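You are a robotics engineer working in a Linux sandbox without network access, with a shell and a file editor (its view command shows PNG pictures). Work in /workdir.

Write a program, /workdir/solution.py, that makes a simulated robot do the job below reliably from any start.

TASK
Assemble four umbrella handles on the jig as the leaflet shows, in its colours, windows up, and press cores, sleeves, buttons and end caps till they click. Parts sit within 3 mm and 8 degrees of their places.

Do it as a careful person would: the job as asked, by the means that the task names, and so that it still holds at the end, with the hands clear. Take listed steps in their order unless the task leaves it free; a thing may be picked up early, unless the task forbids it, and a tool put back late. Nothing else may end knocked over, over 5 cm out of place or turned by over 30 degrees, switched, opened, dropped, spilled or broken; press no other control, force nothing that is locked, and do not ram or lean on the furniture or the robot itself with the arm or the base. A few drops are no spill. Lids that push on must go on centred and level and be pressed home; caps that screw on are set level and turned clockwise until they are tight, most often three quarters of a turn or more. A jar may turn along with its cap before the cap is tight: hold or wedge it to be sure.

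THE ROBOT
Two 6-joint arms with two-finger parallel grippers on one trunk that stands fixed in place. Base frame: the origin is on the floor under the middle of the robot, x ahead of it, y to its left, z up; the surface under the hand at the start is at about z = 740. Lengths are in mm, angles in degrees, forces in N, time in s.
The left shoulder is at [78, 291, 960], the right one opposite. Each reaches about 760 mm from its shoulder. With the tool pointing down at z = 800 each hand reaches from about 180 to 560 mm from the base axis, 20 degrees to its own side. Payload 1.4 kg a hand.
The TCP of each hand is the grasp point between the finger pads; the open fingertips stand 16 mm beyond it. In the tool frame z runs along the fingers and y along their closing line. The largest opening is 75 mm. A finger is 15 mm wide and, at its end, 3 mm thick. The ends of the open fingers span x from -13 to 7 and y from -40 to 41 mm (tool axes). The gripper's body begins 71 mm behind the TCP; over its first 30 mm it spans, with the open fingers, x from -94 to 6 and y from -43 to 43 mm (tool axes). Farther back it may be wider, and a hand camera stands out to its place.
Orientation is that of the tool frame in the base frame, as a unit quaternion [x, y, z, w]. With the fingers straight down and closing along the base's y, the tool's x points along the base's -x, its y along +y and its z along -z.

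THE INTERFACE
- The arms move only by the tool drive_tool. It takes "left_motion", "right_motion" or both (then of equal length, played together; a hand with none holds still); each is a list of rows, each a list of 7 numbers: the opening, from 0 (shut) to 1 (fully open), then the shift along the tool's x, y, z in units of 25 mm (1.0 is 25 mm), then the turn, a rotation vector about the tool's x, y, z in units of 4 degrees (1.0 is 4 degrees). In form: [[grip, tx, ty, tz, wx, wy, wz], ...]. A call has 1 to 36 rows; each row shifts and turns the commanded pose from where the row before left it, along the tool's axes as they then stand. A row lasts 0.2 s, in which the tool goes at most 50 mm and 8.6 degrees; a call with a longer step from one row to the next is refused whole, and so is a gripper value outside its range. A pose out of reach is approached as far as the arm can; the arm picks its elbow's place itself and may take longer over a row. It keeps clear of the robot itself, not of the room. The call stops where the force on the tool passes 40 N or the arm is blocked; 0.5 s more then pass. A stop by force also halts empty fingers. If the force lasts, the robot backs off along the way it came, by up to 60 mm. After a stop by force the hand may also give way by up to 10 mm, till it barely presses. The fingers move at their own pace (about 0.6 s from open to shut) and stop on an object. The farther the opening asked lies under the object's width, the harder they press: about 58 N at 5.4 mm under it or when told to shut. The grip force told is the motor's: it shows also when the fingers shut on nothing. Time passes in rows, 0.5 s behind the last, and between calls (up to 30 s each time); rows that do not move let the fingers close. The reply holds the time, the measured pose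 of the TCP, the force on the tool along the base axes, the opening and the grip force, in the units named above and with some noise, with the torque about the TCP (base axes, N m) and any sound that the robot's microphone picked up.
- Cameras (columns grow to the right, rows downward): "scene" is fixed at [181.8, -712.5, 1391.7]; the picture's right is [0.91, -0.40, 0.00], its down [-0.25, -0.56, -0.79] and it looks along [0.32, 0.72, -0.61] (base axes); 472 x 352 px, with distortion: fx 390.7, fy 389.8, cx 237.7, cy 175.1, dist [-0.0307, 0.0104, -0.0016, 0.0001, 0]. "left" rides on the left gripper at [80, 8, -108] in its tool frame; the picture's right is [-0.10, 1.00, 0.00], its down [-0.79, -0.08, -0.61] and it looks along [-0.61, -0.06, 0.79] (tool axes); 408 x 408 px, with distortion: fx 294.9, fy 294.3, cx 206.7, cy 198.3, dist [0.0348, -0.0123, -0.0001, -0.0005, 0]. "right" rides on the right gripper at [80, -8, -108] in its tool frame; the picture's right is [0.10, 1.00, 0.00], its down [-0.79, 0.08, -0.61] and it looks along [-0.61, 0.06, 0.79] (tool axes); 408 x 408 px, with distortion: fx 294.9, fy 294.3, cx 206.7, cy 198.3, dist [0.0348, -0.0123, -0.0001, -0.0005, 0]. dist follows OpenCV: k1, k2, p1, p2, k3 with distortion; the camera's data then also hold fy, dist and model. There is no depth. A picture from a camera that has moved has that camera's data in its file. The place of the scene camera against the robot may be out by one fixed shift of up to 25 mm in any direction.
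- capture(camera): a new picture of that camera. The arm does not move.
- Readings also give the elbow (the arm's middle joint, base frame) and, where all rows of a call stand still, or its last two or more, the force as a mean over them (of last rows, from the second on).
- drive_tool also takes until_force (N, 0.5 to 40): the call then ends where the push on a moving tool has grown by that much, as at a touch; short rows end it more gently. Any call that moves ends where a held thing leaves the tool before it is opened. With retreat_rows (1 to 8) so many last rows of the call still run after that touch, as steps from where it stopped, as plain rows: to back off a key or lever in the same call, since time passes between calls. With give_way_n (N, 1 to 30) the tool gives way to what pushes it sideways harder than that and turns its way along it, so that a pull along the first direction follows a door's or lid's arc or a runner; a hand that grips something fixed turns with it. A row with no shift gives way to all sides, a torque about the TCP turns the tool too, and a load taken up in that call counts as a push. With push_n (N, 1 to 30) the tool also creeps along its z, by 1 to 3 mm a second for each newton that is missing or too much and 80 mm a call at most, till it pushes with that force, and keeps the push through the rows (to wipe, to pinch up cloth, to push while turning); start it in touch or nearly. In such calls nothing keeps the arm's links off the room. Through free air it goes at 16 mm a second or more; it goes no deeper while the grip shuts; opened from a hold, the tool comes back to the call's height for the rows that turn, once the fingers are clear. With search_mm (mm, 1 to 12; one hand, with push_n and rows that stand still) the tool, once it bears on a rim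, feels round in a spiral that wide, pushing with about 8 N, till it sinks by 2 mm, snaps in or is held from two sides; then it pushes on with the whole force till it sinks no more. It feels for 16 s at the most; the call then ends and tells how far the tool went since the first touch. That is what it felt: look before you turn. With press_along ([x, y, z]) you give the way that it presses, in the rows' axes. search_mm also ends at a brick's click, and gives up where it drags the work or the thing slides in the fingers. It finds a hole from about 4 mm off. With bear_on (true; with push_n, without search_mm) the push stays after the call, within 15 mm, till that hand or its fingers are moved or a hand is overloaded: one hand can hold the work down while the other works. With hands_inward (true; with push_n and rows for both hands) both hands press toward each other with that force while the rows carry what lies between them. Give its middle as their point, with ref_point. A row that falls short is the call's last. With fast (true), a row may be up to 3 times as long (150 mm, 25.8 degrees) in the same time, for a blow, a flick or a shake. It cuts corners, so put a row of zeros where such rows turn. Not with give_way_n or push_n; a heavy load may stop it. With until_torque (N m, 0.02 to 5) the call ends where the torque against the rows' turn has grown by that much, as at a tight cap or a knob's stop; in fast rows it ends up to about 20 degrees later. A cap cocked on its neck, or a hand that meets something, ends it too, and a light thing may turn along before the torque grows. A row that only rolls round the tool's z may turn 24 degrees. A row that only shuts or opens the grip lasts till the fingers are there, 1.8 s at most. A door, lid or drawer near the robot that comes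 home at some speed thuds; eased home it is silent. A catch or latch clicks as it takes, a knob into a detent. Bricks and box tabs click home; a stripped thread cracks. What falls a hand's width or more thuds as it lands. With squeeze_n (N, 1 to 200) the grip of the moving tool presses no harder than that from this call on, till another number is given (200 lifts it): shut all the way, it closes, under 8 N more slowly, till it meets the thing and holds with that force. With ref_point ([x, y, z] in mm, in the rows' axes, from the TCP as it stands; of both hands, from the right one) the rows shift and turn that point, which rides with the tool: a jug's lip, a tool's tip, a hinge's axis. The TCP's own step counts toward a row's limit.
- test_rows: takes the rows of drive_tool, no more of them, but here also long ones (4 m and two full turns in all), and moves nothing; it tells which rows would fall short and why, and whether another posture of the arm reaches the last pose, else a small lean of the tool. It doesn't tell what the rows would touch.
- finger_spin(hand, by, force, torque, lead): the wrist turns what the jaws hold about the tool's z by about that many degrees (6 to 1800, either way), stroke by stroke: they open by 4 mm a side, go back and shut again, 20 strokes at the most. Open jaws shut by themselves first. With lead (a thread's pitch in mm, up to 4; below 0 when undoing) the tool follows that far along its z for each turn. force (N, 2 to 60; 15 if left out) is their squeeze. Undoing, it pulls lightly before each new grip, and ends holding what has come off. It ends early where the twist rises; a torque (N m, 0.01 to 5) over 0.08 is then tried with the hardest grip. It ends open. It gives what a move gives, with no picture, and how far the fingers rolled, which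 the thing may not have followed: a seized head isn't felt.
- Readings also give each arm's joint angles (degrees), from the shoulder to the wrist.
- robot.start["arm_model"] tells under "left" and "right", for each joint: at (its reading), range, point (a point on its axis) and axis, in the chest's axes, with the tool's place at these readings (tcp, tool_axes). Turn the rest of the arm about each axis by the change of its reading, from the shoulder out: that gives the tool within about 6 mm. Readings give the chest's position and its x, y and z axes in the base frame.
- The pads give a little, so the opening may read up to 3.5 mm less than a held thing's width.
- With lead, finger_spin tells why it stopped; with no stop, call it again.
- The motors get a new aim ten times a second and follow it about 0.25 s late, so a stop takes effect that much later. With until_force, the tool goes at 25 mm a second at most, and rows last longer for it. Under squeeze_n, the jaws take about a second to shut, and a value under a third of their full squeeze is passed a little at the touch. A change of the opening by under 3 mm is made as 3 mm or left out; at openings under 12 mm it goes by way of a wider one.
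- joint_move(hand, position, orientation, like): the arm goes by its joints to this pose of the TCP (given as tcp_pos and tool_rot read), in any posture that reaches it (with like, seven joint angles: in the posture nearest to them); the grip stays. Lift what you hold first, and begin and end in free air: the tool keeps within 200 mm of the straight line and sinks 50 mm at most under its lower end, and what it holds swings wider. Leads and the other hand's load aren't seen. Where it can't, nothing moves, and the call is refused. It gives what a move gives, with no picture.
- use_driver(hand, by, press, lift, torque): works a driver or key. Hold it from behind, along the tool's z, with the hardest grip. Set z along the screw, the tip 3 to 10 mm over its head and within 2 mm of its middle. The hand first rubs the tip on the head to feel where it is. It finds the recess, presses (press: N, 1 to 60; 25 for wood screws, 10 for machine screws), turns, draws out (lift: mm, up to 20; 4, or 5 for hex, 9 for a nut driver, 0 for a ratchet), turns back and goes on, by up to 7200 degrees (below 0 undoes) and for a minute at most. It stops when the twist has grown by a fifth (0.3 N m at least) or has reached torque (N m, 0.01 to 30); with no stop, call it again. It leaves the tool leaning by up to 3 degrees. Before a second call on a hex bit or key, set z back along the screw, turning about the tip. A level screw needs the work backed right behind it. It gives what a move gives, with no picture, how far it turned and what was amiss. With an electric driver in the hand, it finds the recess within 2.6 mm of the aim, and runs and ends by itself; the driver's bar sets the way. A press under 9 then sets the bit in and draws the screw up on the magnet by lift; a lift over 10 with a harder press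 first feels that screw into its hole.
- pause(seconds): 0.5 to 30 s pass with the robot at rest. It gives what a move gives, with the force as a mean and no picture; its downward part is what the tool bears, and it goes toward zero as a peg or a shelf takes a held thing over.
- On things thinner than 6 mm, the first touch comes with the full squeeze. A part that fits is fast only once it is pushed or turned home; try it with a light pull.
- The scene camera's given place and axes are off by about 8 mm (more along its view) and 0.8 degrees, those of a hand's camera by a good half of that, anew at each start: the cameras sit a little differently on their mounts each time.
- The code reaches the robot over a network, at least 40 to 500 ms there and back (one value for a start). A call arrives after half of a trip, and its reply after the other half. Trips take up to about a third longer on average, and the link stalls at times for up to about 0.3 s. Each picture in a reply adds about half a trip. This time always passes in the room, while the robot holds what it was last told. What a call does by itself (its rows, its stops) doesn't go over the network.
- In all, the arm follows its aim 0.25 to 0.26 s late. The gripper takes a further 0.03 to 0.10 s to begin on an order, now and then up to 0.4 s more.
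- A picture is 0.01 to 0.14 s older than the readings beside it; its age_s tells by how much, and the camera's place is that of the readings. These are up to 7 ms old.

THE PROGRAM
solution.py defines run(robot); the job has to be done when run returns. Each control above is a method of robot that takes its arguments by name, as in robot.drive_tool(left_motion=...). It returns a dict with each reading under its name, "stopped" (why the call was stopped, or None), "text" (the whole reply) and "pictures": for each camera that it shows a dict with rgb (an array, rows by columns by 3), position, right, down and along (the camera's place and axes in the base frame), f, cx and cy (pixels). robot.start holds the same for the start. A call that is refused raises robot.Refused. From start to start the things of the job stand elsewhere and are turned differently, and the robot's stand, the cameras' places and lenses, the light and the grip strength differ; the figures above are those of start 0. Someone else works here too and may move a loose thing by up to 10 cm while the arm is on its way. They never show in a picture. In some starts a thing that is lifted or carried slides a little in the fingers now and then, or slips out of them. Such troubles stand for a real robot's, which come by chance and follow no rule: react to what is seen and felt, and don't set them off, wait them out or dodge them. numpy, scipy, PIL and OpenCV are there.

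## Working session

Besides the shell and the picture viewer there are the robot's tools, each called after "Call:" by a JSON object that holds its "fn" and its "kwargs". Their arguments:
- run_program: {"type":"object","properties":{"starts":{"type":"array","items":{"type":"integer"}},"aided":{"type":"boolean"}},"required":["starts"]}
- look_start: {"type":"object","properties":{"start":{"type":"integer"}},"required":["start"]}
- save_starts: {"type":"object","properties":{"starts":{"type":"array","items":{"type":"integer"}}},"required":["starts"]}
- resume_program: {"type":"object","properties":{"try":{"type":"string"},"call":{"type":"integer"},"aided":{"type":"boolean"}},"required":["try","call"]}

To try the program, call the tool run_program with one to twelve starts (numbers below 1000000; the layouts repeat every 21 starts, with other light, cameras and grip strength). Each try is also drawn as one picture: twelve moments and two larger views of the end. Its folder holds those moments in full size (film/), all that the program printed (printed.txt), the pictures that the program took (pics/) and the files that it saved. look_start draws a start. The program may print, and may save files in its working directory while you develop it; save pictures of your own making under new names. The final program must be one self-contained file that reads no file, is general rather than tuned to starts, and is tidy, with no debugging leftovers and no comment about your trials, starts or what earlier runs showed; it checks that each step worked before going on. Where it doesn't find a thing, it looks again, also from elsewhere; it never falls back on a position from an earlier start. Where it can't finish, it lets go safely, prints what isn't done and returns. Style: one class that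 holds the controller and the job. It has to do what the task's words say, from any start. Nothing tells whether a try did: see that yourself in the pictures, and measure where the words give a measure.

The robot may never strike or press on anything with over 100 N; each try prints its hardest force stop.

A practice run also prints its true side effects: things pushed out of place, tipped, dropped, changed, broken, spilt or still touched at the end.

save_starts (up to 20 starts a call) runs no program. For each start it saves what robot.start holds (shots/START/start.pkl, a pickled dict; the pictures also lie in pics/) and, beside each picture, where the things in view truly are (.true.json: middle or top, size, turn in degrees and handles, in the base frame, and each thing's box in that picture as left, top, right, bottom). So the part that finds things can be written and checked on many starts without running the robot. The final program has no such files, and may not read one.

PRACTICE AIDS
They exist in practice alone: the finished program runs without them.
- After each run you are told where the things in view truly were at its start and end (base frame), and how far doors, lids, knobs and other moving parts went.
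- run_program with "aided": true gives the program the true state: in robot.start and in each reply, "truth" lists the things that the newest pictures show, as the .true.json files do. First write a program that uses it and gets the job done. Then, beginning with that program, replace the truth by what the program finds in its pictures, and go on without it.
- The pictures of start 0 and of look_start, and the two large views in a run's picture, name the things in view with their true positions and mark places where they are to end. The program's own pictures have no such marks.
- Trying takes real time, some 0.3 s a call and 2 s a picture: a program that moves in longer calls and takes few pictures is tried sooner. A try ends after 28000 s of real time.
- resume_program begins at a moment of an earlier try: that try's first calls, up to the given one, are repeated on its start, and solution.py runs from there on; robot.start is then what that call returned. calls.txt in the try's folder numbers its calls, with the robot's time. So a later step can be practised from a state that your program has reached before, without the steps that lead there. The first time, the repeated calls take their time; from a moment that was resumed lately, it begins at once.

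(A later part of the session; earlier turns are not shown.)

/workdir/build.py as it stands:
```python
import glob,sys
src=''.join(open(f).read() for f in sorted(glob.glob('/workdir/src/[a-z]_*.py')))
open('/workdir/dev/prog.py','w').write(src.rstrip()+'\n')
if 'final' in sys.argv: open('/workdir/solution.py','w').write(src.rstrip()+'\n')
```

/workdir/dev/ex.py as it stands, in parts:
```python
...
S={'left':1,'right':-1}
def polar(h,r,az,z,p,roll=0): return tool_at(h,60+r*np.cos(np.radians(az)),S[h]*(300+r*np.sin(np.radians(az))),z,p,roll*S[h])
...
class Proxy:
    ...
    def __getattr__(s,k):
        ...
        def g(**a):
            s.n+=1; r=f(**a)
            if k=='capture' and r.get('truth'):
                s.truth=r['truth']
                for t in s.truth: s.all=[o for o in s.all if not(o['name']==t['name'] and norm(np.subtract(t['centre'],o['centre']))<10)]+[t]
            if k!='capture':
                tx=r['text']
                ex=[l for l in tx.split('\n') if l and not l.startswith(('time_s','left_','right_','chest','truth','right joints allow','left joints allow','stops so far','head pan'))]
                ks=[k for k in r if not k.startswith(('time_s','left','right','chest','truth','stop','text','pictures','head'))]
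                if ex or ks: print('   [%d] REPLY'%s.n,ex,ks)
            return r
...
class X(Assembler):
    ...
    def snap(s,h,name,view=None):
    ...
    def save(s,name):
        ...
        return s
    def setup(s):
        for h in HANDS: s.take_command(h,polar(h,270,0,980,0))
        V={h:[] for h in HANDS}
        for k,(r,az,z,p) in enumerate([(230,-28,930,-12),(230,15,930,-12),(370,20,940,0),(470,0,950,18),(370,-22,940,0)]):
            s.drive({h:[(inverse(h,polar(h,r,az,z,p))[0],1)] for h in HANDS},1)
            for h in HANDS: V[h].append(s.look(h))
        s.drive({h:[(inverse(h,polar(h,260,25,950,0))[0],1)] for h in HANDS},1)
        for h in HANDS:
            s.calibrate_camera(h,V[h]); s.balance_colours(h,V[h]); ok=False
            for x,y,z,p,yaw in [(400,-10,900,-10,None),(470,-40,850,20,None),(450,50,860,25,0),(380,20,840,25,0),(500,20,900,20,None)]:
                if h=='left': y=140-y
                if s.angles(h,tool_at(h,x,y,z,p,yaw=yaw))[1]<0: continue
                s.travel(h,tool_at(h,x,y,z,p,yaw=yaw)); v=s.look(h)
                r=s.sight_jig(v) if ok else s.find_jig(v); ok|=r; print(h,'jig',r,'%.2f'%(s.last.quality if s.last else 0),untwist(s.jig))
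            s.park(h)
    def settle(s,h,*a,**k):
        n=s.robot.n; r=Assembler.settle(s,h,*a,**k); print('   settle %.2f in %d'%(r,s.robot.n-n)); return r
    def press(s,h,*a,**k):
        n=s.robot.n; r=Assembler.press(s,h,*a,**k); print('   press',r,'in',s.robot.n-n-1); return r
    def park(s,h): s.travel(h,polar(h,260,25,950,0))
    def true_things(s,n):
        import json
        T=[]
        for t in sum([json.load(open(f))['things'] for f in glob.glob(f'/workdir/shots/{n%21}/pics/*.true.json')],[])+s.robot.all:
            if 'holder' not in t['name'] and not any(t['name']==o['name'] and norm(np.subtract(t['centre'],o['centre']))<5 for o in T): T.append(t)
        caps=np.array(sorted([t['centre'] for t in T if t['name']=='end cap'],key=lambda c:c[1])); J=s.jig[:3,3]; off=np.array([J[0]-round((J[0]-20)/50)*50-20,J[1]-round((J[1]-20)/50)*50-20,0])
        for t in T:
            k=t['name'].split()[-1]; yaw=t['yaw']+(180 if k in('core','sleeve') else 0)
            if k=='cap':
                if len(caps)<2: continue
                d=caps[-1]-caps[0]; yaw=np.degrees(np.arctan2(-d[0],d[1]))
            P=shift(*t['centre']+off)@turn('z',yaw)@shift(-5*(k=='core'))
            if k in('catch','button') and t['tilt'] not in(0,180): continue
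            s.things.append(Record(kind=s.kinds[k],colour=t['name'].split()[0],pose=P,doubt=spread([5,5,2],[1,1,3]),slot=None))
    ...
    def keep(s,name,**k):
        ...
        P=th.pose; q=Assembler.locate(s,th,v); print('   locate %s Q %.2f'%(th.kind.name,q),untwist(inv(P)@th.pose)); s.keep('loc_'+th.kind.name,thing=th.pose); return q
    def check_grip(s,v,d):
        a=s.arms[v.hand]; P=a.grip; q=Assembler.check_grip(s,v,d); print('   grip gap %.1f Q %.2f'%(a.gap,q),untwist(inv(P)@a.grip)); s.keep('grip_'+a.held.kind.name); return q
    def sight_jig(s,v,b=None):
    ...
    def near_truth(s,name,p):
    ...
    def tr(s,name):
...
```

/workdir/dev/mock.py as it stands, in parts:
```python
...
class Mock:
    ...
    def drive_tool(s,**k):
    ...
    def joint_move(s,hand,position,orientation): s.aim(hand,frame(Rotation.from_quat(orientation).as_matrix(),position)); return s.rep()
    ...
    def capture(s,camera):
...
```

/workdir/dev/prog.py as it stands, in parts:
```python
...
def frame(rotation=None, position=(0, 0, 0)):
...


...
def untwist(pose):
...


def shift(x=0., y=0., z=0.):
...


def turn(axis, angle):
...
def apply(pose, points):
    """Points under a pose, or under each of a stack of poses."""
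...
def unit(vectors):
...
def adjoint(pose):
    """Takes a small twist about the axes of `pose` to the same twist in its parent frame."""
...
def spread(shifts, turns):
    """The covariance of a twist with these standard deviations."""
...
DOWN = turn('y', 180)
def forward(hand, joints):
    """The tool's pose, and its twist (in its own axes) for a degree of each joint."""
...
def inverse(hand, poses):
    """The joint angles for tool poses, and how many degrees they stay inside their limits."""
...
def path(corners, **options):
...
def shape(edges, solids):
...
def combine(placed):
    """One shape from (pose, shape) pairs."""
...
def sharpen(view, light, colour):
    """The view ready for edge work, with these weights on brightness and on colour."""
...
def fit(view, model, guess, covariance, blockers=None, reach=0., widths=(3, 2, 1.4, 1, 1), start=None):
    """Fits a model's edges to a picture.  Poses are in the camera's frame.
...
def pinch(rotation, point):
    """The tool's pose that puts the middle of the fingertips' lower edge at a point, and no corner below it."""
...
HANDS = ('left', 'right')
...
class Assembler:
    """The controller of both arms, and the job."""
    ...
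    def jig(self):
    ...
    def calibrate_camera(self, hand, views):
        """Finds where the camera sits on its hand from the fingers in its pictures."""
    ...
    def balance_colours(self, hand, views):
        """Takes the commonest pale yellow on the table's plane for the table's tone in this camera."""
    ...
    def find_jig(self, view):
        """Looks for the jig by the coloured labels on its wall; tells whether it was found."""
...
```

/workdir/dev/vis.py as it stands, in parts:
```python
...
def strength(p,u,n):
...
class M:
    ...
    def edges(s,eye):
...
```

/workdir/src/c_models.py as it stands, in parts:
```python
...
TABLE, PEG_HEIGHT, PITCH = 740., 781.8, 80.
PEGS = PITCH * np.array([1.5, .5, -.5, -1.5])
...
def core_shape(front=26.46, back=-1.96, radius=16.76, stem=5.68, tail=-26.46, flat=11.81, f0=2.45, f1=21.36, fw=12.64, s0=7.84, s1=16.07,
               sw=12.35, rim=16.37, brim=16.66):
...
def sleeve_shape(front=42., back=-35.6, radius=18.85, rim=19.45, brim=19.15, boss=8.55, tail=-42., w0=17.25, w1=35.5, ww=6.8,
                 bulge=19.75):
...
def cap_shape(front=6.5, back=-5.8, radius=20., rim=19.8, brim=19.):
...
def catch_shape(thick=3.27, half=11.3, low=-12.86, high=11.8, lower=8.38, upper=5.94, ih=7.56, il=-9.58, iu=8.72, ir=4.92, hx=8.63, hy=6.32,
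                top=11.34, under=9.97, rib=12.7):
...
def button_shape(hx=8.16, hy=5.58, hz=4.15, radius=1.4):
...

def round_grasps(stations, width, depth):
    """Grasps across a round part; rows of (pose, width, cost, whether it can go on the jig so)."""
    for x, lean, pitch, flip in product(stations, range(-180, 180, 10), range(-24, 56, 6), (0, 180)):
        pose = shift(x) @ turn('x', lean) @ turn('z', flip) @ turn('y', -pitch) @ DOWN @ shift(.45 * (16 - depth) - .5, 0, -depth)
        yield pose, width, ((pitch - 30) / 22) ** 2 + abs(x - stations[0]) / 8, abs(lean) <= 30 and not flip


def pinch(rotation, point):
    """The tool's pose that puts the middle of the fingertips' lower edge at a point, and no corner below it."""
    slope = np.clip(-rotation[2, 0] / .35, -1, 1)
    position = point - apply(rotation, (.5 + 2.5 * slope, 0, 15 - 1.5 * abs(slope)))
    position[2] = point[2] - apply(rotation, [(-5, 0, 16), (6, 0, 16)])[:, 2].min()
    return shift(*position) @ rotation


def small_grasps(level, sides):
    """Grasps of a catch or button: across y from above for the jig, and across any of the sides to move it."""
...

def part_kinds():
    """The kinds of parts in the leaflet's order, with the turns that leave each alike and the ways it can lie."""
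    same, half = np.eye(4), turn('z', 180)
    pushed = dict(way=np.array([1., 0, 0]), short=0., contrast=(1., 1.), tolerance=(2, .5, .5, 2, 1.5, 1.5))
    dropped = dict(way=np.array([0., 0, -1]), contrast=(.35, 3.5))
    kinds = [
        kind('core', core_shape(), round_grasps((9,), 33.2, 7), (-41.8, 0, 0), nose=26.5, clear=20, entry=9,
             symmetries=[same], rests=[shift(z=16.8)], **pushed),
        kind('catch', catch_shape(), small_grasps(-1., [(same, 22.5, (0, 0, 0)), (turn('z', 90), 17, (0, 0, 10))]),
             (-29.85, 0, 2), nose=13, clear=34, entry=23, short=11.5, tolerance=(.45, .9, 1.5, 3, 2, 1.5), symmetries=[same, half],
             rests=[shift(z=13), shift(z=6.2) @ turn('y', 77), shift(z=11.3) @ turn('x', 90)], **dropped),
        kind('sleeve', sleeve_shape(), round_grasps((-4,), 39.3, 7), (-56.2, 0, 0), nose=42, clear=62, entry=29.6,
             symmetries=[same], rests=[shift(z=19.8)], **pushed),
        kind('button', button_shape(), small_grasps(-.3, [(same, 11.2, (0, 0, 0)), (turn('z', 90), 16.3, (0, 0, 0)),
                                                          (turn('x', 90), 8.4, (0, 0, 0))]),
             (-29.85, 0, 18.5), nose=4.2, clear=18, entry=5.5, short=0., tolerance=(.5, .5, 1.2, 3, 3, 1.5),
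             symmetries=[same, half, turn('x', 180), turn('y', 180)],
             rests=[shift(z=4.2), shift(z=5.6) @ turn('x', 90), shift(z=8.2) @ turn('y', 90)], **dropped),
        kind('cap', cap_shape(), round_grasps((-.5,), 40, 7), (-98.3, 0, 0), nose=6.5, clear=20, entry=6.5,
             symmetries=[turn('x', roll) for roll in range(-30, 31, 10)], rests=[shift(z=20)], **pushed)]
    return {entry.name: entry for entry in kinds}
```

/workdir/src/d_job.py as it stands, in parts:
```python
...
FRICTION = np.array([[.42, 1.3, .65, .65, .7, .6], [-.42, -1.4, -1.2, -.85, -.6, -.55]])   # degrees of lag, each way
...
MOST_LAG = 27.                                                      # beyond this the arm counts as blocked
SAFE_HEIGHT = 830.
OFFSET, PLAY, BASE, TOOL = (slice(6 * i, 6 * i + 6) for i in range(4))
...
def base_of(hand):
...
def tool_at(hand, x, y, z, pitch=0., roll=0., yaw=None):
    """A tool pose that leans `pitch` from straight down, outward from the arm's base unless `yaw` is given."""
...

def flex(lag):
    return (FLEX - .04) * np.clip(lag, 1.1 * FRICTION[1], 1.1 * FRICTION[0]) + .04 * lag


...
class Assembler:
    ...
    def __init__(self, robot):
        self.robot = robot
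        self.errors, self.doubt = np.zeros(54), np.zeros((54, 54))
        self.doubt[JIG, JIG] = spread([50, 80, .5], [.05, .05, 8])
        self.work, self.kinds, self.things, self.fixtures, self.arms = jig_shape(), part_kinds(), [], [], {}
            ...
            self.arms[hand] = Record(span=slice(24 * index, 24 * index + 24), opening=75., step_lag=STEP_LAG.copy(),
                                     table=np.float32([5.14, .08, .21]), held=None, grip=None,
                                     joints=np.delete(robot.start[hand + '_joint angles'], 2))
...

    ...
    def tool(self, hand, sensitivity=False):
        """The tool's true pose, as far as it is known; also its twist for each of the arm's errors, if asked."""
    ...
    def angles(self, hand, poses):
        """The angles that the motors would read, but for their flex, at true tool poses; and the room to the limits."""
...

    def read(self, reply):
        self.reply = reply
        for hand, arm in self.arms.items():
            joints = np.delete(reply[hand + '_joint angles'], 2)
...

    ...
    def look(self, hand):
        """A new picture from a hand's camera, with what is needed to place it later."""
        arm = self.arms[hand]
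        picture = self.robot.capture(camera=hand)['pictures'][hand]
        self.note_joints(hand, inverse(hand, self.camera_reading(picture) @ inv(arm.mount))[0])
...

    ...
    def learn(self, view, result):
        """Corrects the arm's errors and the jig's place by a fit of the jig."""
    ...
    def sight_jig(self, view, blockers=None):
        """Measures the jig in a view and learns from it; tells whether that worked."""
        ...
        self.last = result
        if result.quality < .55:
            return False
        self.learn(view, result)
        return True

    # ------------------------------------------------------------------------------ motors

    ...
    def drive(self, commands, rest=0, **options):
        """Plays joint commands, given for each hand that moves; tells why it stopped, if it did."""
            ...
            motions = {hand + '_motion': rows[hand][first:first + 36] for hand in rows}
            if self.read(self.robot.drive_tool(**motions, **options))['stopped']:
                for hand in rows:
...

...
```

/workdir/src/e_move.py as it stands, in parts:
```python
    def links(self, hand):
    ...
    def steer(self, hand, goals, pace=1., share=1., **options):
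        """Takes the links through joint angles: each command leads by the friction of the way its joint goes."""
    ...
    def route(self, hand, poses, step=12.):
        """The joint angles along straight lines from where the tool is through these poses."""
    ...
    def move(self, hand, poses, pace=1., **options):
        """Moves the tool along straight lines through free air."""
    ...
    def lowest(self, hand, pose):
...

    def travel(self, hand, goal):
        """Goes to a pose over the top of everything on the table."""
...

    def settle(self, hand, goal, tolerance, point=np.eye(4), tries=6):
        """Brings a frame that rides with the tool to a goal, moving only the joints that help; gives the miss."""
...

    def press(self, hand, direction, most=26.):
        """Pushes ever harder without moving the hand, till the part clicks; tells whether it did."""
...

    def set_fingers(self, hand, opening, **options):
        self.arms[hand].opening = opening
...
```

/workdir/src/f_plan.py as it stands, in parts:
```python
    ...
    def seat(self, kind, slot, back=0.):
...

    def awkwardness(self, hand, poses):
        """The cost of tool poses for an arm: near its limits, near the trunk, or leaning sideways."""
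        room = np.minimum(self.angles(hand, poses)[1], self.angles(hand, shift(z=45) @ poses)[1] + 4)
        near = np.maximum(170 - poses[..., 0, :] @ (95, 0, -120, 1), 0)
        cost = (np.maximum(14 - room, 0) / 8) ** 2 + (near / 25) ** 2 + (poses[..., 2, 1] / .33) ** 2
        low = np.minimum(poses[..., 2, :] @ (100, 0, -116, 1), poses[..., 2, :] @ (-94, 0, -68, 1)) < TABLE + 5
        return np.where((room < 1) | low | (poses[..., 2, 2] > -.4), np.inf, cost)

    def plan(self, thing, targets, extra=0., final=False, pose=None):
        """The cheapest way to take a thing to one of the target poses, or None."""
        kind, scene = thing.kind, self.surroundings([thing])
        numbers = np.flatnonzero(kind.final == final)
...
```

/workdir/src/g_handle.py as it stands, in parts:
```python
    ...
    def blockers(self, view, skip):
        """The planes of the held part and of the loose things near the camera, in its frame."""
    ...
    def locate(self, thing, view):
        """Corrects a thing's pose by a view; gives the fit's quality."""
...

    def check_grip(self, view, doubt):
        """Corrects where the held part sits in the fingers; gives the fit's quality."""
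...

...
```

```bash
cd /workdir && cp -r src src_ctx4 && python - <<'E'
import re
p='src/c_models.py'; s=open(p).read()
a=s.index('def round_grasps'); b=s.index('def pinch')
s=s[:a]+'''def round_grasps(stations, width, best_pitch, depth=7):
    """Grasps across a round part; rows of (pose, width, cost, whether it can go on the jig so)."""
    for x, lean, pitch, flip in product(stations, range(-180, 180, 10), range(-24, 61, 6), (0, 180)):
        pose = shift(x) @ turn('x', lean) @ turn('z', flip) @ turn('y', -pitch) @ DOWN @ shift(.45 * (16 - depth) - .5, 0, -depth)
        yield pose, width, ((pitch - best_pitch) / 22) ** 2 + abs(x - stations[0]) / 8, abs(lean) <= 30 and not flip


'''+s[b:]
a=s.index('def part_kinds')
s=s[:a]+'''def part_kinds():
    """The kinds of parts in the leaflet's order, with the turns that leave each alike and the ways it can lie."""
    same, half = np.eye(4), turn('z', 180)
    pushed = dict(way=np.array([1., 0, 0]), round=True, short=0., contrast=(1., 1.), tolerance=(2, .5, .5, 2, 1.5, 1.5))
    dropped = dict(way=np.array([0., 0, -1]), round=False)
    kinds = [
        kind('core', core_shape(), round_grasps((9,), 33.2, 30), (-41.8, 0, 0), nose=26.5, clear=20, entry=9, play=(1.2, 1.2),
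             symmetries=[same], rests=[shift(z=16.8)], **pushed),
        kind('catch', catch_shape(), small_grasps(-1., [(same, 22.5, (0, 0, 0)), (turn('z', 90), 17, (0, 0, 10))]),
             (-29.85, 0, 4.2), nose=13, clear=32, entry=20.2, short=10.5, play=(.75, 2), tolerance=(.4, .9, 1.5, 3, 2, 1.5),
             contrast=(.7, 2.5), symmetries=[same, half],
             rests=[shift(z=13), shift(z=6.2) @ turn('y', 77), shift(z=11.3) @ turn('x', 90)], **dropped),
        kind('sleeve', sleeve_shape(), round_grasps((-4,), 39.3, 14), (-55.6, 0, 0), nose=42, clear=62, entry=30.2, play=(1.1, 1.1),
             symmetries=[same], rests=[shift(z=19.8)], **pushed),
        kind('button', button_shape(), small_grasps(-.3, [(same, 11.2, (0, 0, 0)), (turn('z', 90), 16.3, (0, 0, 0)),
                                                          (turn('x', 90), 8.4, (0, 0, 0))]),
             (-29.85, 0, 20), nose=4.2, clear=16, entry=3.6, short=0., play=(1, 1), tolerance=(.5, .5, 1.2, 3, 3, 1.5),
             contrast=(.6, 3), symmetries=[same, half, turn('x', 180), turn('y', 180)],
             rests=[shift(z=4.2), shift(z=5.6) @ turn('x', 90), shift(z=8.2) @ turn('y', 90)], **dropped),
        kind('cap', cap_shape(), round_grasps((-.5,), 40, 30), (-97.8, 0, 0), nose=6.5, clear=20, entry=6.5, play=(1.1, 1.1),
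             symmetries=[turn('x', roll) for roll in range(-30, 31, 10)], rests=[shift(z=20)], **pushed)]
    return {entry.name: entry for entry in kinds}
'''
open(p,'w').write(s)

p='src/d_job.py'; s=open(p).read()
s=s.replace("SAFE_HEIGHT = 830.","SAFE_HEIGHT = 826.")
s=s.replace('''def flex(lag):''','''def around(hand, radius, bearing, height, pitch=0.):
    """A tool pose by its distance from the arm's base and its bearing toward the arm's own side."""
    side, angle = 1 if hand == 'left' else -1, np.radians(bearing)
    return tool_at(hand, 60 + radius * np.cos(angle), side * (300 + radius * np.sin(angle)), height, pitch)


def flex(lag):''')
s=s.replace('''table=np.float32([5.14, .08, .21]), held=None, grip=None,''','''table=np.float32([5.14, .08, .21]), held=None, grip=None, adrift=True,''')
s=s.replace('''        self.robot = robot
''','''        self.robot, self.clicks = robot, 0
''')
s=s.replace('''        self.reply = reply
        for hand, arm''','''        self.reply = self.listen(reply)
        for hand, arm''')
s=s.replace('''    def read(self, reply):''','''    def listen(self, reply):
        self.clicks += 'snap' in str(reply.get('heard'))
        return reply

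    def read(self, reply):''')
s=s.replace("picture = self.robot.capture(camera=hand)['pictures'][hand]","picture = self.listen(self.robot.capture(camera=hand))['pictures'][hand]")
a=s.index("            if self.read(self.robot.drive_tool(")
s=s[:a]+'''            reply = self.read(self.robot.drive_tool(**motions, **options))
            if reply['stopped'] or 'out of reach' in reply['text']:
                for hand in rows:
                    self.arms[hand].command, self.arms[hand].adrift = self.arms[hand].joints.copy(), True
                return reply['stopped'] or 'out of reach'
        return None

    def take_command(self, hand, joints):
        """Goes to joint angles in free air, which also makes them the known command."""
        arm, pose = self.arms[hand], forward(hand, joints)[0]
        quaternion = Rotation.from_matrix(pose[:3, :3]).as_quat()
        reply = self.read(self.robot.joint_move(hand=hand, position=pose[:3, 3].tolist(), orientation=quaternion.tolist()))
        arm.adrift = bool(reply['stopped'])
        arm.command = arm.joints.copy() if arm.adrift else np.array(joints)
'''
s=s.replace("if result.quality < .55:\n            return False\n        self.learn(view, result)\n        return True\n\n    # ---","if result.quality < (.55 if reach > 12 else .4):\n            return False\n        self.learn(view, result)\n        return True\n\n    # ---")
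open(p,'w').write(s)

p='src/e_move.py'; s=open(p).read()
a=s.index('    def travel'); b=s.index('    def settle')
s=s[:a]+'''    def above(self, hand, pose):
        """The pose raised over everything on the table, and drawn in as far as the arm's reach asks."""
        pose = shift(z=max(0, SAFE_HEIGHT - self.lowest(hand, pose))) @ pose
        inward = unit((base_of(hand) - pose)[:3, 3] * (1, 1, 0))
        poses = np.array([shift(*inward * length) @ pose for length in range(0, 61, 5)])
        return poses[np.argmax(np.minimum(self.angles(hand, poses)[1], 0))]

    def travel(self, hand, goal):
        """Goes to a pose over the top of everything on the table."""
        up, over = self.above(hand, self.tool(hand)), self.above(hand, goal)
        ends = self.angles(hand, np.array([up, over]))[0]
        poses = [up] * int(up[2, 3] > self.tool(hand)[2, 3] + 3)
        if self.arms[hand].adrift:
            self.move(hand, [up], .5)
            self.take_command(hand, ends[0])
            poses = []
        count = int(np.abs(ends[1] - ends[0]).max() / 7) + 1
        for part in np.arange(1, count) / count:
            pose = up @ inv(forward(hand, ends[0])[0]) @ forward(hand, ends[0] + part * (ends[1] - ends[0]))[0]
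            pose[2, 3] += max(up[2, 3] + part * (over[2, 3] - up[2, 3]) - pose[2, 3], SAFE_HEIGHT - self.lowest(hand, pose))
            poses.append(pose)
        self.move(hand, poses + [over] + [goal] * int(over[2, 3] > goal[2, 3]))

    def park(self, hand):
        if norm((self.tool(hand) - around(hand, 260, 25, 950))[:3, 3]) > 40:
            self.travel(hand, around(hand, 260, 25, 950))

'''+s[b:]
a=s.index('    def press'); b=s.index('    def set_fingers')
s=s[:a]+'''    def strength(self, hand, joints, direction):
        """The greatest force that an arm can push with."""
        return min(30., MOST_LAG / np.abs(self.strain(hand, joints, direction)).max())

    def relax(self, hand):
        self.drive({hand: [(self.links(hand) + FRICTION.mean(0), 1.)]})

    def wiggle(self, hand, axes, along, across):
        """Pushes along the first of three axes while a side force goes round, so that an edge slips in."""
        arm = self.arms[hand]
        rest = self.links(hand) + FRICTION.mean(0)
        forces = [(along, across * np.sin(a), across * np.cos(a)) for a in np.radians(np.arange(0, 361, 45))] + [(along, 0, 0)]
        self.drive({hand: [(rest + self.strain(hand, arm.joints, force @ axes), .5) for force in forces]})

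    def press(self, hand, direction):
        """Pushes ever harder without moving the hand, till the part clicks; tells whether it did."""
        arm, start, clicks = self.arms[hand], self.tool(hand), self.clicks
        command, strain = self.links(hand) + FRICTION.mean(0), self.strain(hand, arm.joints, direction)
        most = self.strength(hand, arm.joints, direction)
        for force in np.minimum(np.r_[3, np.arange(6, most + 2, 2)], most):
            stop = self.drive({hand: [(command + force * strain, .6)]})
            self.force = force
            if stop or self.clicks > clicks or norm(self.tool(hand)[:3, 3] - start[:3, 3]) > 12:
                break
        self.relax(hand)
        return self.clicks > clicks

'''+s[b:]
open(p,'w').write(s)

p='src/f_plan.py'; s=open(p).read()
a=s.index('    def awkwardness'); b=s.index('    def plan')
s=s[:a]+'''    def awkwardness(self, hand, poses):
        """The cost of tool poses for an arm: near its limits, near the trunk, or leaning sideways."""
        room = np.minimum(self.angles(hand, poses)[1], self.angles(hand, shift(z=45) @ poses)[1] + 4)
        camera, body = poses @ (80, 0, -108, 1), poses @ (-38, 0, -53, 1)
        gaps = [norm(np.maximum(centre[..., [0, 2]] - TRUNK_EDGE, 0), axis=-1) - radius for centre, radius in ((camera, 29), (body, 77))]
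        gap = np.min(gaps + [norm(camera[..., :2] - base_of(hand)[:2, 3], axis=-1) - 87], axis=0)
        cost = (np.maximum(14 - room, 0) / 8) ** 2 + (np.maximum(30 - gap, 0) / 10) ** 2 + (poses[..., 2, 1] / .33) ** 2
        low = np.minimum(poses[..., 2, :] @ (100, 0, -116, 1), poses[..., 2, :] @ (-94, 0, -68, 1)) < TABLE + 5
        return np.where((room < 1) | (gap < 8) | low | (poses[..., 2, 2] > -.4), np.inf, cost)

'''+s[b:]
open(p,'w').write(s)
s=open('src/d_job.py').read()
s=s.replace("SAFE_HEIGHT = 826.","SAFE_HEIGHT = 826.\nTRUNK_EDGE = np.array([161., 834])                                  # x and z of the upper front edge of the robot's stand")
open('src/d_job.py','w').write(s)

p='src/g_handle.py'; s=open(p).read()
a=s.index('    def check_grip')
s=s[:a]+'''    def note_grip(self, hand, thing, grasp):
        """Works out how a part sits in the fingers that have just shut on it and squared it."""
        arm = self.arms[hand]
        grip = inv(self.tool(hand)) @ thing.pose
        if thing.kind.round:
            axis = grip[:3, 0]
            correction = np.cross(axis, unit(axis * (1, 0, 1)))
            turns = np.diag([.7, 1.5, .7]) ** 2 + 9 * np.outer(axis, axis)
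        else:
            correction = np.cross(grip[:3, :3] @ grasp[:3, 1], (0, 1, 0))
            turns = np.diag([.8, 1.5, .8]) ** 2
        grip[:3, :3] = cv2.Rodrigues(correction)[0] @ grip[:3, :3]
        grip[1, 3] = inv(grasp)[1, 3]
        doubt, back = spread([1.2, .35, 1.2], 0), adjoint(frame(grip[:3, :3].T))
        doubt[3:, 3:] = turns
        arm.held, arm.grip, arm.first_grip, arm.grip_doubt = thing, grip, grip, back @ doubt @ back.T

    def check_grip(self, view):
        """Corrects where the held part sits in the fingers, also after a slide; gives the fit's quality."""
        arm = self.arms[view.hand]
        kind, guess = arm.held.kind, inv(arm.camera) @ arm.first_grip
        view = sharpen(view, *kind.contrast)
        result = fit(view, kind.shape, guess, arm.grip_doubt, widths=(2.5, 2, 1.4, 1, 1), start=inv(arm.camera) @ arm.grip)
        slid = fit(view, kind.shape, guess, 16 * arm.grip_doubt, reach=16, widths=(4, 3, 2, 1.4, 1, 1))
        if slid.quality > result.quality + .1:
            result, arm.first_grip = slid, arm.camera @ slid.pose
        arm.grip = arm.camera @ result.pose
        return result.quality

    def pick(self, thing, plan):
        hand, arm = plan.hand, self.arms[plan.hand]
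        thing.pose, thing.doubt = thing.pose @ plan.symmetry, adjoint(inv(plan.symmetry)) @ thing.doubt @ adjoint(inv(plan.symmetry)).T
        arm.opening = min(75, plan.width + 30)
        self.travel(hand, shift(z=55) @ thing.pose @ plan.grasp)
        self.locate(thing, self.look(hand))
        self.move(hand, [shift(z=26) @ thing.pose @ plan.grasp], .4)
        self.locate(thing, self.look(hand))
        arm.opening = plan.opening
        self.move(hand, [shift(z=2) @ thing.pose @ plan.grasp], .2)
        self.locate(thing, self.look(hand))
        self.settle(hand, thing.pose @ plan.grasp, (1.2, 1, .8, 2.5, 2.5, 2.5))
        self.set_fingers(hand, 0)
        self.note_grip(hand, thing, plan.grasp)
        self.move(hand, [shift(z=35) @ self.tool(hand)], .3)
        self.check_grip(self.look(hand))

    def sight(self, hand):
        """Measures the held part and the jig in one picture."""
        view = self.look(hand)
        self.check_grip(view)
        return self.sight_jig(view, self.blockers(view, None))

    def offset(self, hand, slot):
        """How far the held part's nose is before its place at the seat, and how far to each side."""
        arm = self.arms[hand]
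        kind = arm.held.kind
        nose = apply(inv(self.seat(kind, slot)) @ self.tool(hand) @ arm.grip, kind.way * kind.nose) - kind.way * kind.nose
        return -nose @ kind.way, nose[kind.way == 0]

    def aim(self, hand, slot, back, aside=(0, 0)):
        """The tool's pose that has the held part so far before its seat."""
        arm, place = self.arms[hand], np.zeros(3)
        place[arm.held.kind.way == 0] = aside
        return self.seat(arm.held.kind, slot, back) @ shift(*place) @ inv(arm.grip)

    def slide(self, hand, slot, back, aside=None):
        """Moves the held part on toward its seat; gives how far before it the part then is."""
        now, side = self.offset(hand, slot)
        way = self.aim(hand, slot, back, side if aside is None else aside) - self.aim(hand, slot, now, side)
        if self.steer(hand, self.route(hand, [shift(*way[:3, 3]) @ self.tool(hand)], 4), .1):
            raise RuntimeError('the arm met something on its way')
        return self.offset(hand, slot)[0]

    def enter(self, hand, slot):
        """Feels the held part into its mate, each time where that is likeliest after the misses so far."""
        arm = self.arms[hand]
        kind = arm.held.kind
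        grid = np.array(list(product(np.arange(-4, 4.1, .25), repeat=2)))
        belief = (1 + (grid ** 2).sum(1) / 2) ** -2.5

        def passes(aside):
            return 1 / (1 + (norm((grid - aside[..., None, :]) / kind.play, axis=-1) / .9) ** 6)

        nose, deep = shift(*kind.way * kind.nose), min(3.2, .6 * kind.entry)
        for attempt in range(16):
            aside = grid[np.argmax(passes(grid) @ belief)]
            self.move(hand, [self.aim(hand, slot, kind.entry + 3.5, aside)], .2)
            for _ in range(1 + (attempt == 0)):
                if attempt % 3 == 0:
                    self.sight(hand)
                self.settle(hand, self.aim(hand, slot, kind.entry + 2.5, aside) @ arm.grip @ nose, kind.tolerance, arm.grip @ nose, 3)
            for _ in range(2):
                if self.slide(hand, slot, kind.entry - 6) < kind.entry - deep:
                    return
            belief *= 1 - .85 * passes(self.offset(hand, slot)[1])
        raise RuntimeError('the %s does not go in' % kind.name)

    def let_go(self, hand, play=9):
        arm = self.arms[hand]
        arm.held.pose, arm.held = self.tool(hand) @ arm.grip, None
        self.set_fingers(hand, arm.gap + play)

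    def note_mounted(self, thing, slot):
        thing.slot = slot
        model = thing.kind.shape
        if thing.kind.name == 'catch':
            model = Record(**{**vars(model), 'edges': model.edges[:0]})
        self.work = combine([(np.eye(4), self.work), (shift(y=PEGS[slot]) @ shift(*thing.kind.seat), model)])
'''
open(p,'w').write(s)
E
python build.py && cd dev && python - <<'E'
from dv import *
for p in [(480,-22,930,0),(470,-22,930,0),(460,-22,930,0),(470,5,900,0),(470,-24,900,0),(480,-24,900,0),(230,50,930,-12)]:
    print(p,inverse('right',around('right',*p)))
E
```

```text
(480, -22, 930, 0) (array([22.  , 59.41, 30.02, 90.57, 90.  ,  0.  ]), np.float64(-23.270001594551786))
(470, -22, 930, 0) (array([22.  , 59.  , 30.02, 90.98, 90.  , -0.  ]), np.float64(-19.184870698833418))
(460, -22, 930, 0) (array([22.  , 58.57, 30.02, 91.41, 90.  ,  0.  ]), np.float64(-15.204171661556414))
(470, 5, 900, 0) (array([-5.  , 62.01, 30.02, 87.97, 90.  ,  0.  ]), np.float64(-12.902295096698282))
(470, -24, 900, 0) (array([24.  , 62.01, 30.02, 87.97, 90.  ,  0.  ]), np.float64(-12.902295096698282))
(480, -24, 900, 0) (array([24.  , 62.37, 30.02, 87.61, 90.  , -0.  ]), np.float64(-17.398374489132))
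(230, 50, 930, -12) (array([-50.  ,  12.78, 105.11,  74.11,  90.  ,  -0.  ]), np.float64(9.887075521461199))
```

```bash
cd /workdir && python - <<'E'
p='src/g_handle.py'; s=open(p).read()
s=s.replace('''< kind.entry - deep:
                    return
''','''< kind.entry - deep:
                    return aside
''')
s=s.replace('''    def let_go(''','''    def push_home(self, hand, slot, aside):
        """Slides the held part to its seat and presses it there; tells whether it clicked."""
        kind, clicks = self.arms[hand].held.kind, self.clicks
        axes = np.array([kind.way, *np.eye(3)[kind.way == 0]]) @ self.jig[:3, :3].T
        left = self.slide(hand, slot, -1.5, aside)
        for side_force in (0, 3, 5, 7):
            if left < 2.2 or self.clicks > clicks:
                break
            if side_force:
                self.wiggle(hand, axes, 3, side_force)
            left = self.slide(hand, slot, -2.5, aside)
        return self.clicks > clicks or self.press(hand, axes[0])

    def let_go(''')
open(p,'w').write(s)

p='dev/ex.py'; s=open(p).read()
a=s.index('    def setup'); b=s.index('    def true_things')
s=s[:a]+'''    def setup(s):
        for h in HANDS: s.take_command(h,inverse(h,around(h,270,0,980))[0])
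        V={h:[] for h in HANDS}; pickle.dump(s.robot.start,open('start.pkl','wb'))
        for k,(r,az,z,p,roll) in enumerate([(230,-28,930,-12,0),(230,15,930,-12,0),(230,50,930,-12,0),(370,38,940,0,0),(470,26,950,18,0),(470,4,950,18,0),(370,8,940,0,0),(370,-22,940,0,0),(470,-18,950,18,0),(435,-20,885,0,90),(330,0,930,0,0)]):
            s.drive({h:[(inverse(h,around(h,r,az,z,p)@turn('z',roll*S[h]))[0],1)] for h in HANDS},1)
            for h in HANDS: V[h].append(s.snap(h,'survey'))
        s.drive({h:[(inverse(h,polar(h,260,25,950,0))[0],1)] for h in HANDS},1)
        for h in HANDS:
            s.calibrate_camera(h,V[h][:7]); s.balance_colours(h,V[h]); ok=False
            for x,y,z,p,yaw in [(400,-10,900,-10,None),(470,-40,850,20,None),(450,50,860,25,0),(380,20,840,25,0),(500,20,900,20,None)]:
                if h=='left': y=140-y
                if s.angles(h,tool_at(h,x,y,z,p,yaw=yaw))[1]<0: continue
                s.travel(h,tool_at(h,x,y,z,p,yaw=yaw)); v=s.snap(h,'jig')
                r=s.sight_jig(v) if ok else s.find_jig(v); ok|=r
                if not r: print(h,'JIG FAILED',ok)
            s.park(h)
    def settle(s,h,*a,**k):
        n=s.robot.n; r=Assembler.settle(s,h,*a,**k); print('   settle %.2f in %d'%(r,s.robot.n-n)); return r
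    def press(s,h,d):
        p=s.tool(h)[:3,3]; r=Assembler.press(s,h,d); print('   press',r,'at %.1f'%s.force,'of %.1f'%s.strength(h,s.arms[h].joints,d),s.tool(h)[:3,3]-p); return r
    def slide(s,h,slot,back,aside=None):
        o=s.offset(h,slot); r=Assembler.slide(s,h,slot,back,aside); print('   slide to %.1f: %.1f'%(back,o[0]),o[1],'-> %.1f'%r,s.offset(h,slot)[1],'aside',aside); return r
    def wiggle(s,*a): print('   wiggle',a[2:]); Assembler.wiggle(s,*a)
'''+s[b:]
s=s.replace('''    def check_grip(s,v,d):
        a=s.arms[v.hand]; P=a.grip; q=Assembler.check_grip(s,v,d); print('   grip gap %.1f Q %.2f'%(a.gap,q),untwist(inv(P)@a.grip))''','''    def check_grip(s,v):
        a=s.arms[v.hand]; P=a.first_grip; q=Assembler.check_grip(s,v); print('   grip gap %.1f Q %.2f'%(a.gap,q),untwist(inv(P)@a.grip),'' if P is a.first_grip else 'SLID')''')
s=s.replace("if ex or ks: print(","if ex or (ks and ks!=['heard']): print(")
open(p,'w').write(s)
E
python build.py
cat > solution.py <<'E'
import sys;sys.path.insert(0,'/workdir/dev')
from ex import *
import traceback
def one(s,name,slot):
    kind=s.kinds[name]; T=np.array([s.seat(kind,slot,kind.short)]); t0=time.time()
    P=[(s.plan(th,T,final=True),th) for th in s.things if th.kind is kind and th.slot is None]; P=[p for p in P if p[0]]
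    if not P: print('NO PLAN',name,slot); return False
    plan,th=min(P,key=lambda p:p[0].cost+(norm(p[1].pose[:2,3]-s.jig[:2,3])>110)); h=plan.hand; a=s.arms[h]
    print('==',name,slot,h,'cost %.1f'%plan.cost,untwist(plan.grasp@DOWN),th.pose[:3,3],'cpu %.1f'%(time.time()-t0),'call',s.robot.n)
    s.park('left' if h=='right' else 'right')
    s.pick(th,plan); p=s.seat(kind,slot)[:3,3]; tr=lambda:s.near_truth(name,p)
    s.travel(h,shift(z=12)@s.aim(h,slot,kind.clear)); s.sight(h)
    if kind.round: s.move(h,[s.aim(h,slot,kind.clear)],.3)
    s.move(h,[s.aim(h,slot,kind.entry+9)],.25); s.sight(h); s.save('%s%d'%(name,slot))
    aside=s.enter(h,slot); ok=True
    if name=='catch': s.slide(h,slot,kind.short,aside)
    else: ok=s.push_home(h,slot,aside)
    s.look(h); s.keep('in_'+name); print('  in',ok,s.offset(h,slot),tr())
    s.let_go(h); s.look(h); s.keep('open_'+name); print('  open',tr())
    a.opening=min(75,a.opening+8*kind.round); s.move(h,[shift(z=30)@s.tool(h)],.3); v=s.look(h); s.keep('after_'+name); s.sight_jig(v,kind.shape.planes@inv(inv(v.pose)@s.seat(kind,slot)))
    th.pose,th.doubt=s.seat(kind,slot),spread(1,4); s.locate(th,v); print('  after',tr())
    if name=='button' and not ok:
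        s.set_fingers(h,0); R=frame(s.tool(h)[:3,:3]); at=lambda z:pinch(R,s.seat(kind,slot,z+4.2)[:3,3])
        s.move(h,[at(5)],.25); s.settle(h,at(4),(1,1,1.5,3,3,3)); s.move(h,[at(-1)],.1); print('  tip',s.tool(h)[:3,3]-at(0)[:3,3])
        s.press(h,-s.jig[:3,2]);  print('  tip',s.tool(h)[:3,3]-at(0)[:3,3]); a.opening=50; s.move(h,[shift(z=35)@s.tool(h)],.3); s.look(h); s.keep('after_button'); print('  after',tr())
    s.note_mounted(th,slot); return ok
def run(robot):
    s=X(robot); s.setup(); s.true_things(int(os.getcwd().split('start')[-1]) if 'start' in os.getcwd() else 0); s.save('setup')
    try:
        for name in s.kinds:
            if name=='cap' and not any(t.kind.name=='cap' for t in s.things):
                s.travel('left',around('left',400,10,900)); s.look('left'); keep=s.things; s.things=[]; s.true_things(int(os.getcwd().split('start')[-1])); s.things=keep+[t for t in s.things if t.kind.name=='cap']
            if not one(s,name,2): break
    except RuntimeError: traceback.print_exc(file=sys.stdout)
    s.save('end')
E
python dev/mock.py 0 2>&1 | tail -5; tail -20 tmp/mock/out.txt
```

```text
   jig False Q 0.11 [ 0.  0. -0. -0.  0.  0.]
   grip gap 30.0 Q 0.06 [ 0.71 -0.08  1.34 -0.44 -0.27 -0.14] 
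   jig False Q 0.08 [ 0.  0.  0. -0. -0.  0.]
STATE core2 call 70 t 85.60000000000046
   grip gap 30.0 Q 0.06 [ 0.73 -0.08  1.34 -0.36 -0.28 -0.14] 
   jig False Q 0.11 [ 0.  0.  0. -0. -0. -0.]
   settle 1.08 in 3
   grip gap 30.0 Q 0.06 [ 0.73 -0.08  1.34 -0.41 -0.27 -0.15] 
   jig False Q 0.11 [-0.  0. -0. -0. -0.  0.]
   settle 1.07 in 3
   slide to 3.0: 12.4 [-0.04  0.33] -> 3.0 [-0.03  0.34] aside None
   slide to -1.5: 3.0 [-0.03  0.34] -> -1.5 [-0.03 -0.03] aside [0. 0.]
   press False at 6.0 of 23.6 [28.93 -4.38  4.9 ]
  in False (np.float64(-31.140612114464354), array([-3.71,  7.7 ])) []
  open []
   jig False Q 0.10 [ 0.  0.  0. -0. -0.  0.]
   locate core Q 0.02 [ 0.07 -1.01 -0.09  1.15 -0.8  -0.66]
  after []
STATE end call 89 t 100.80000000000048
mock time 100.80000000000048
```

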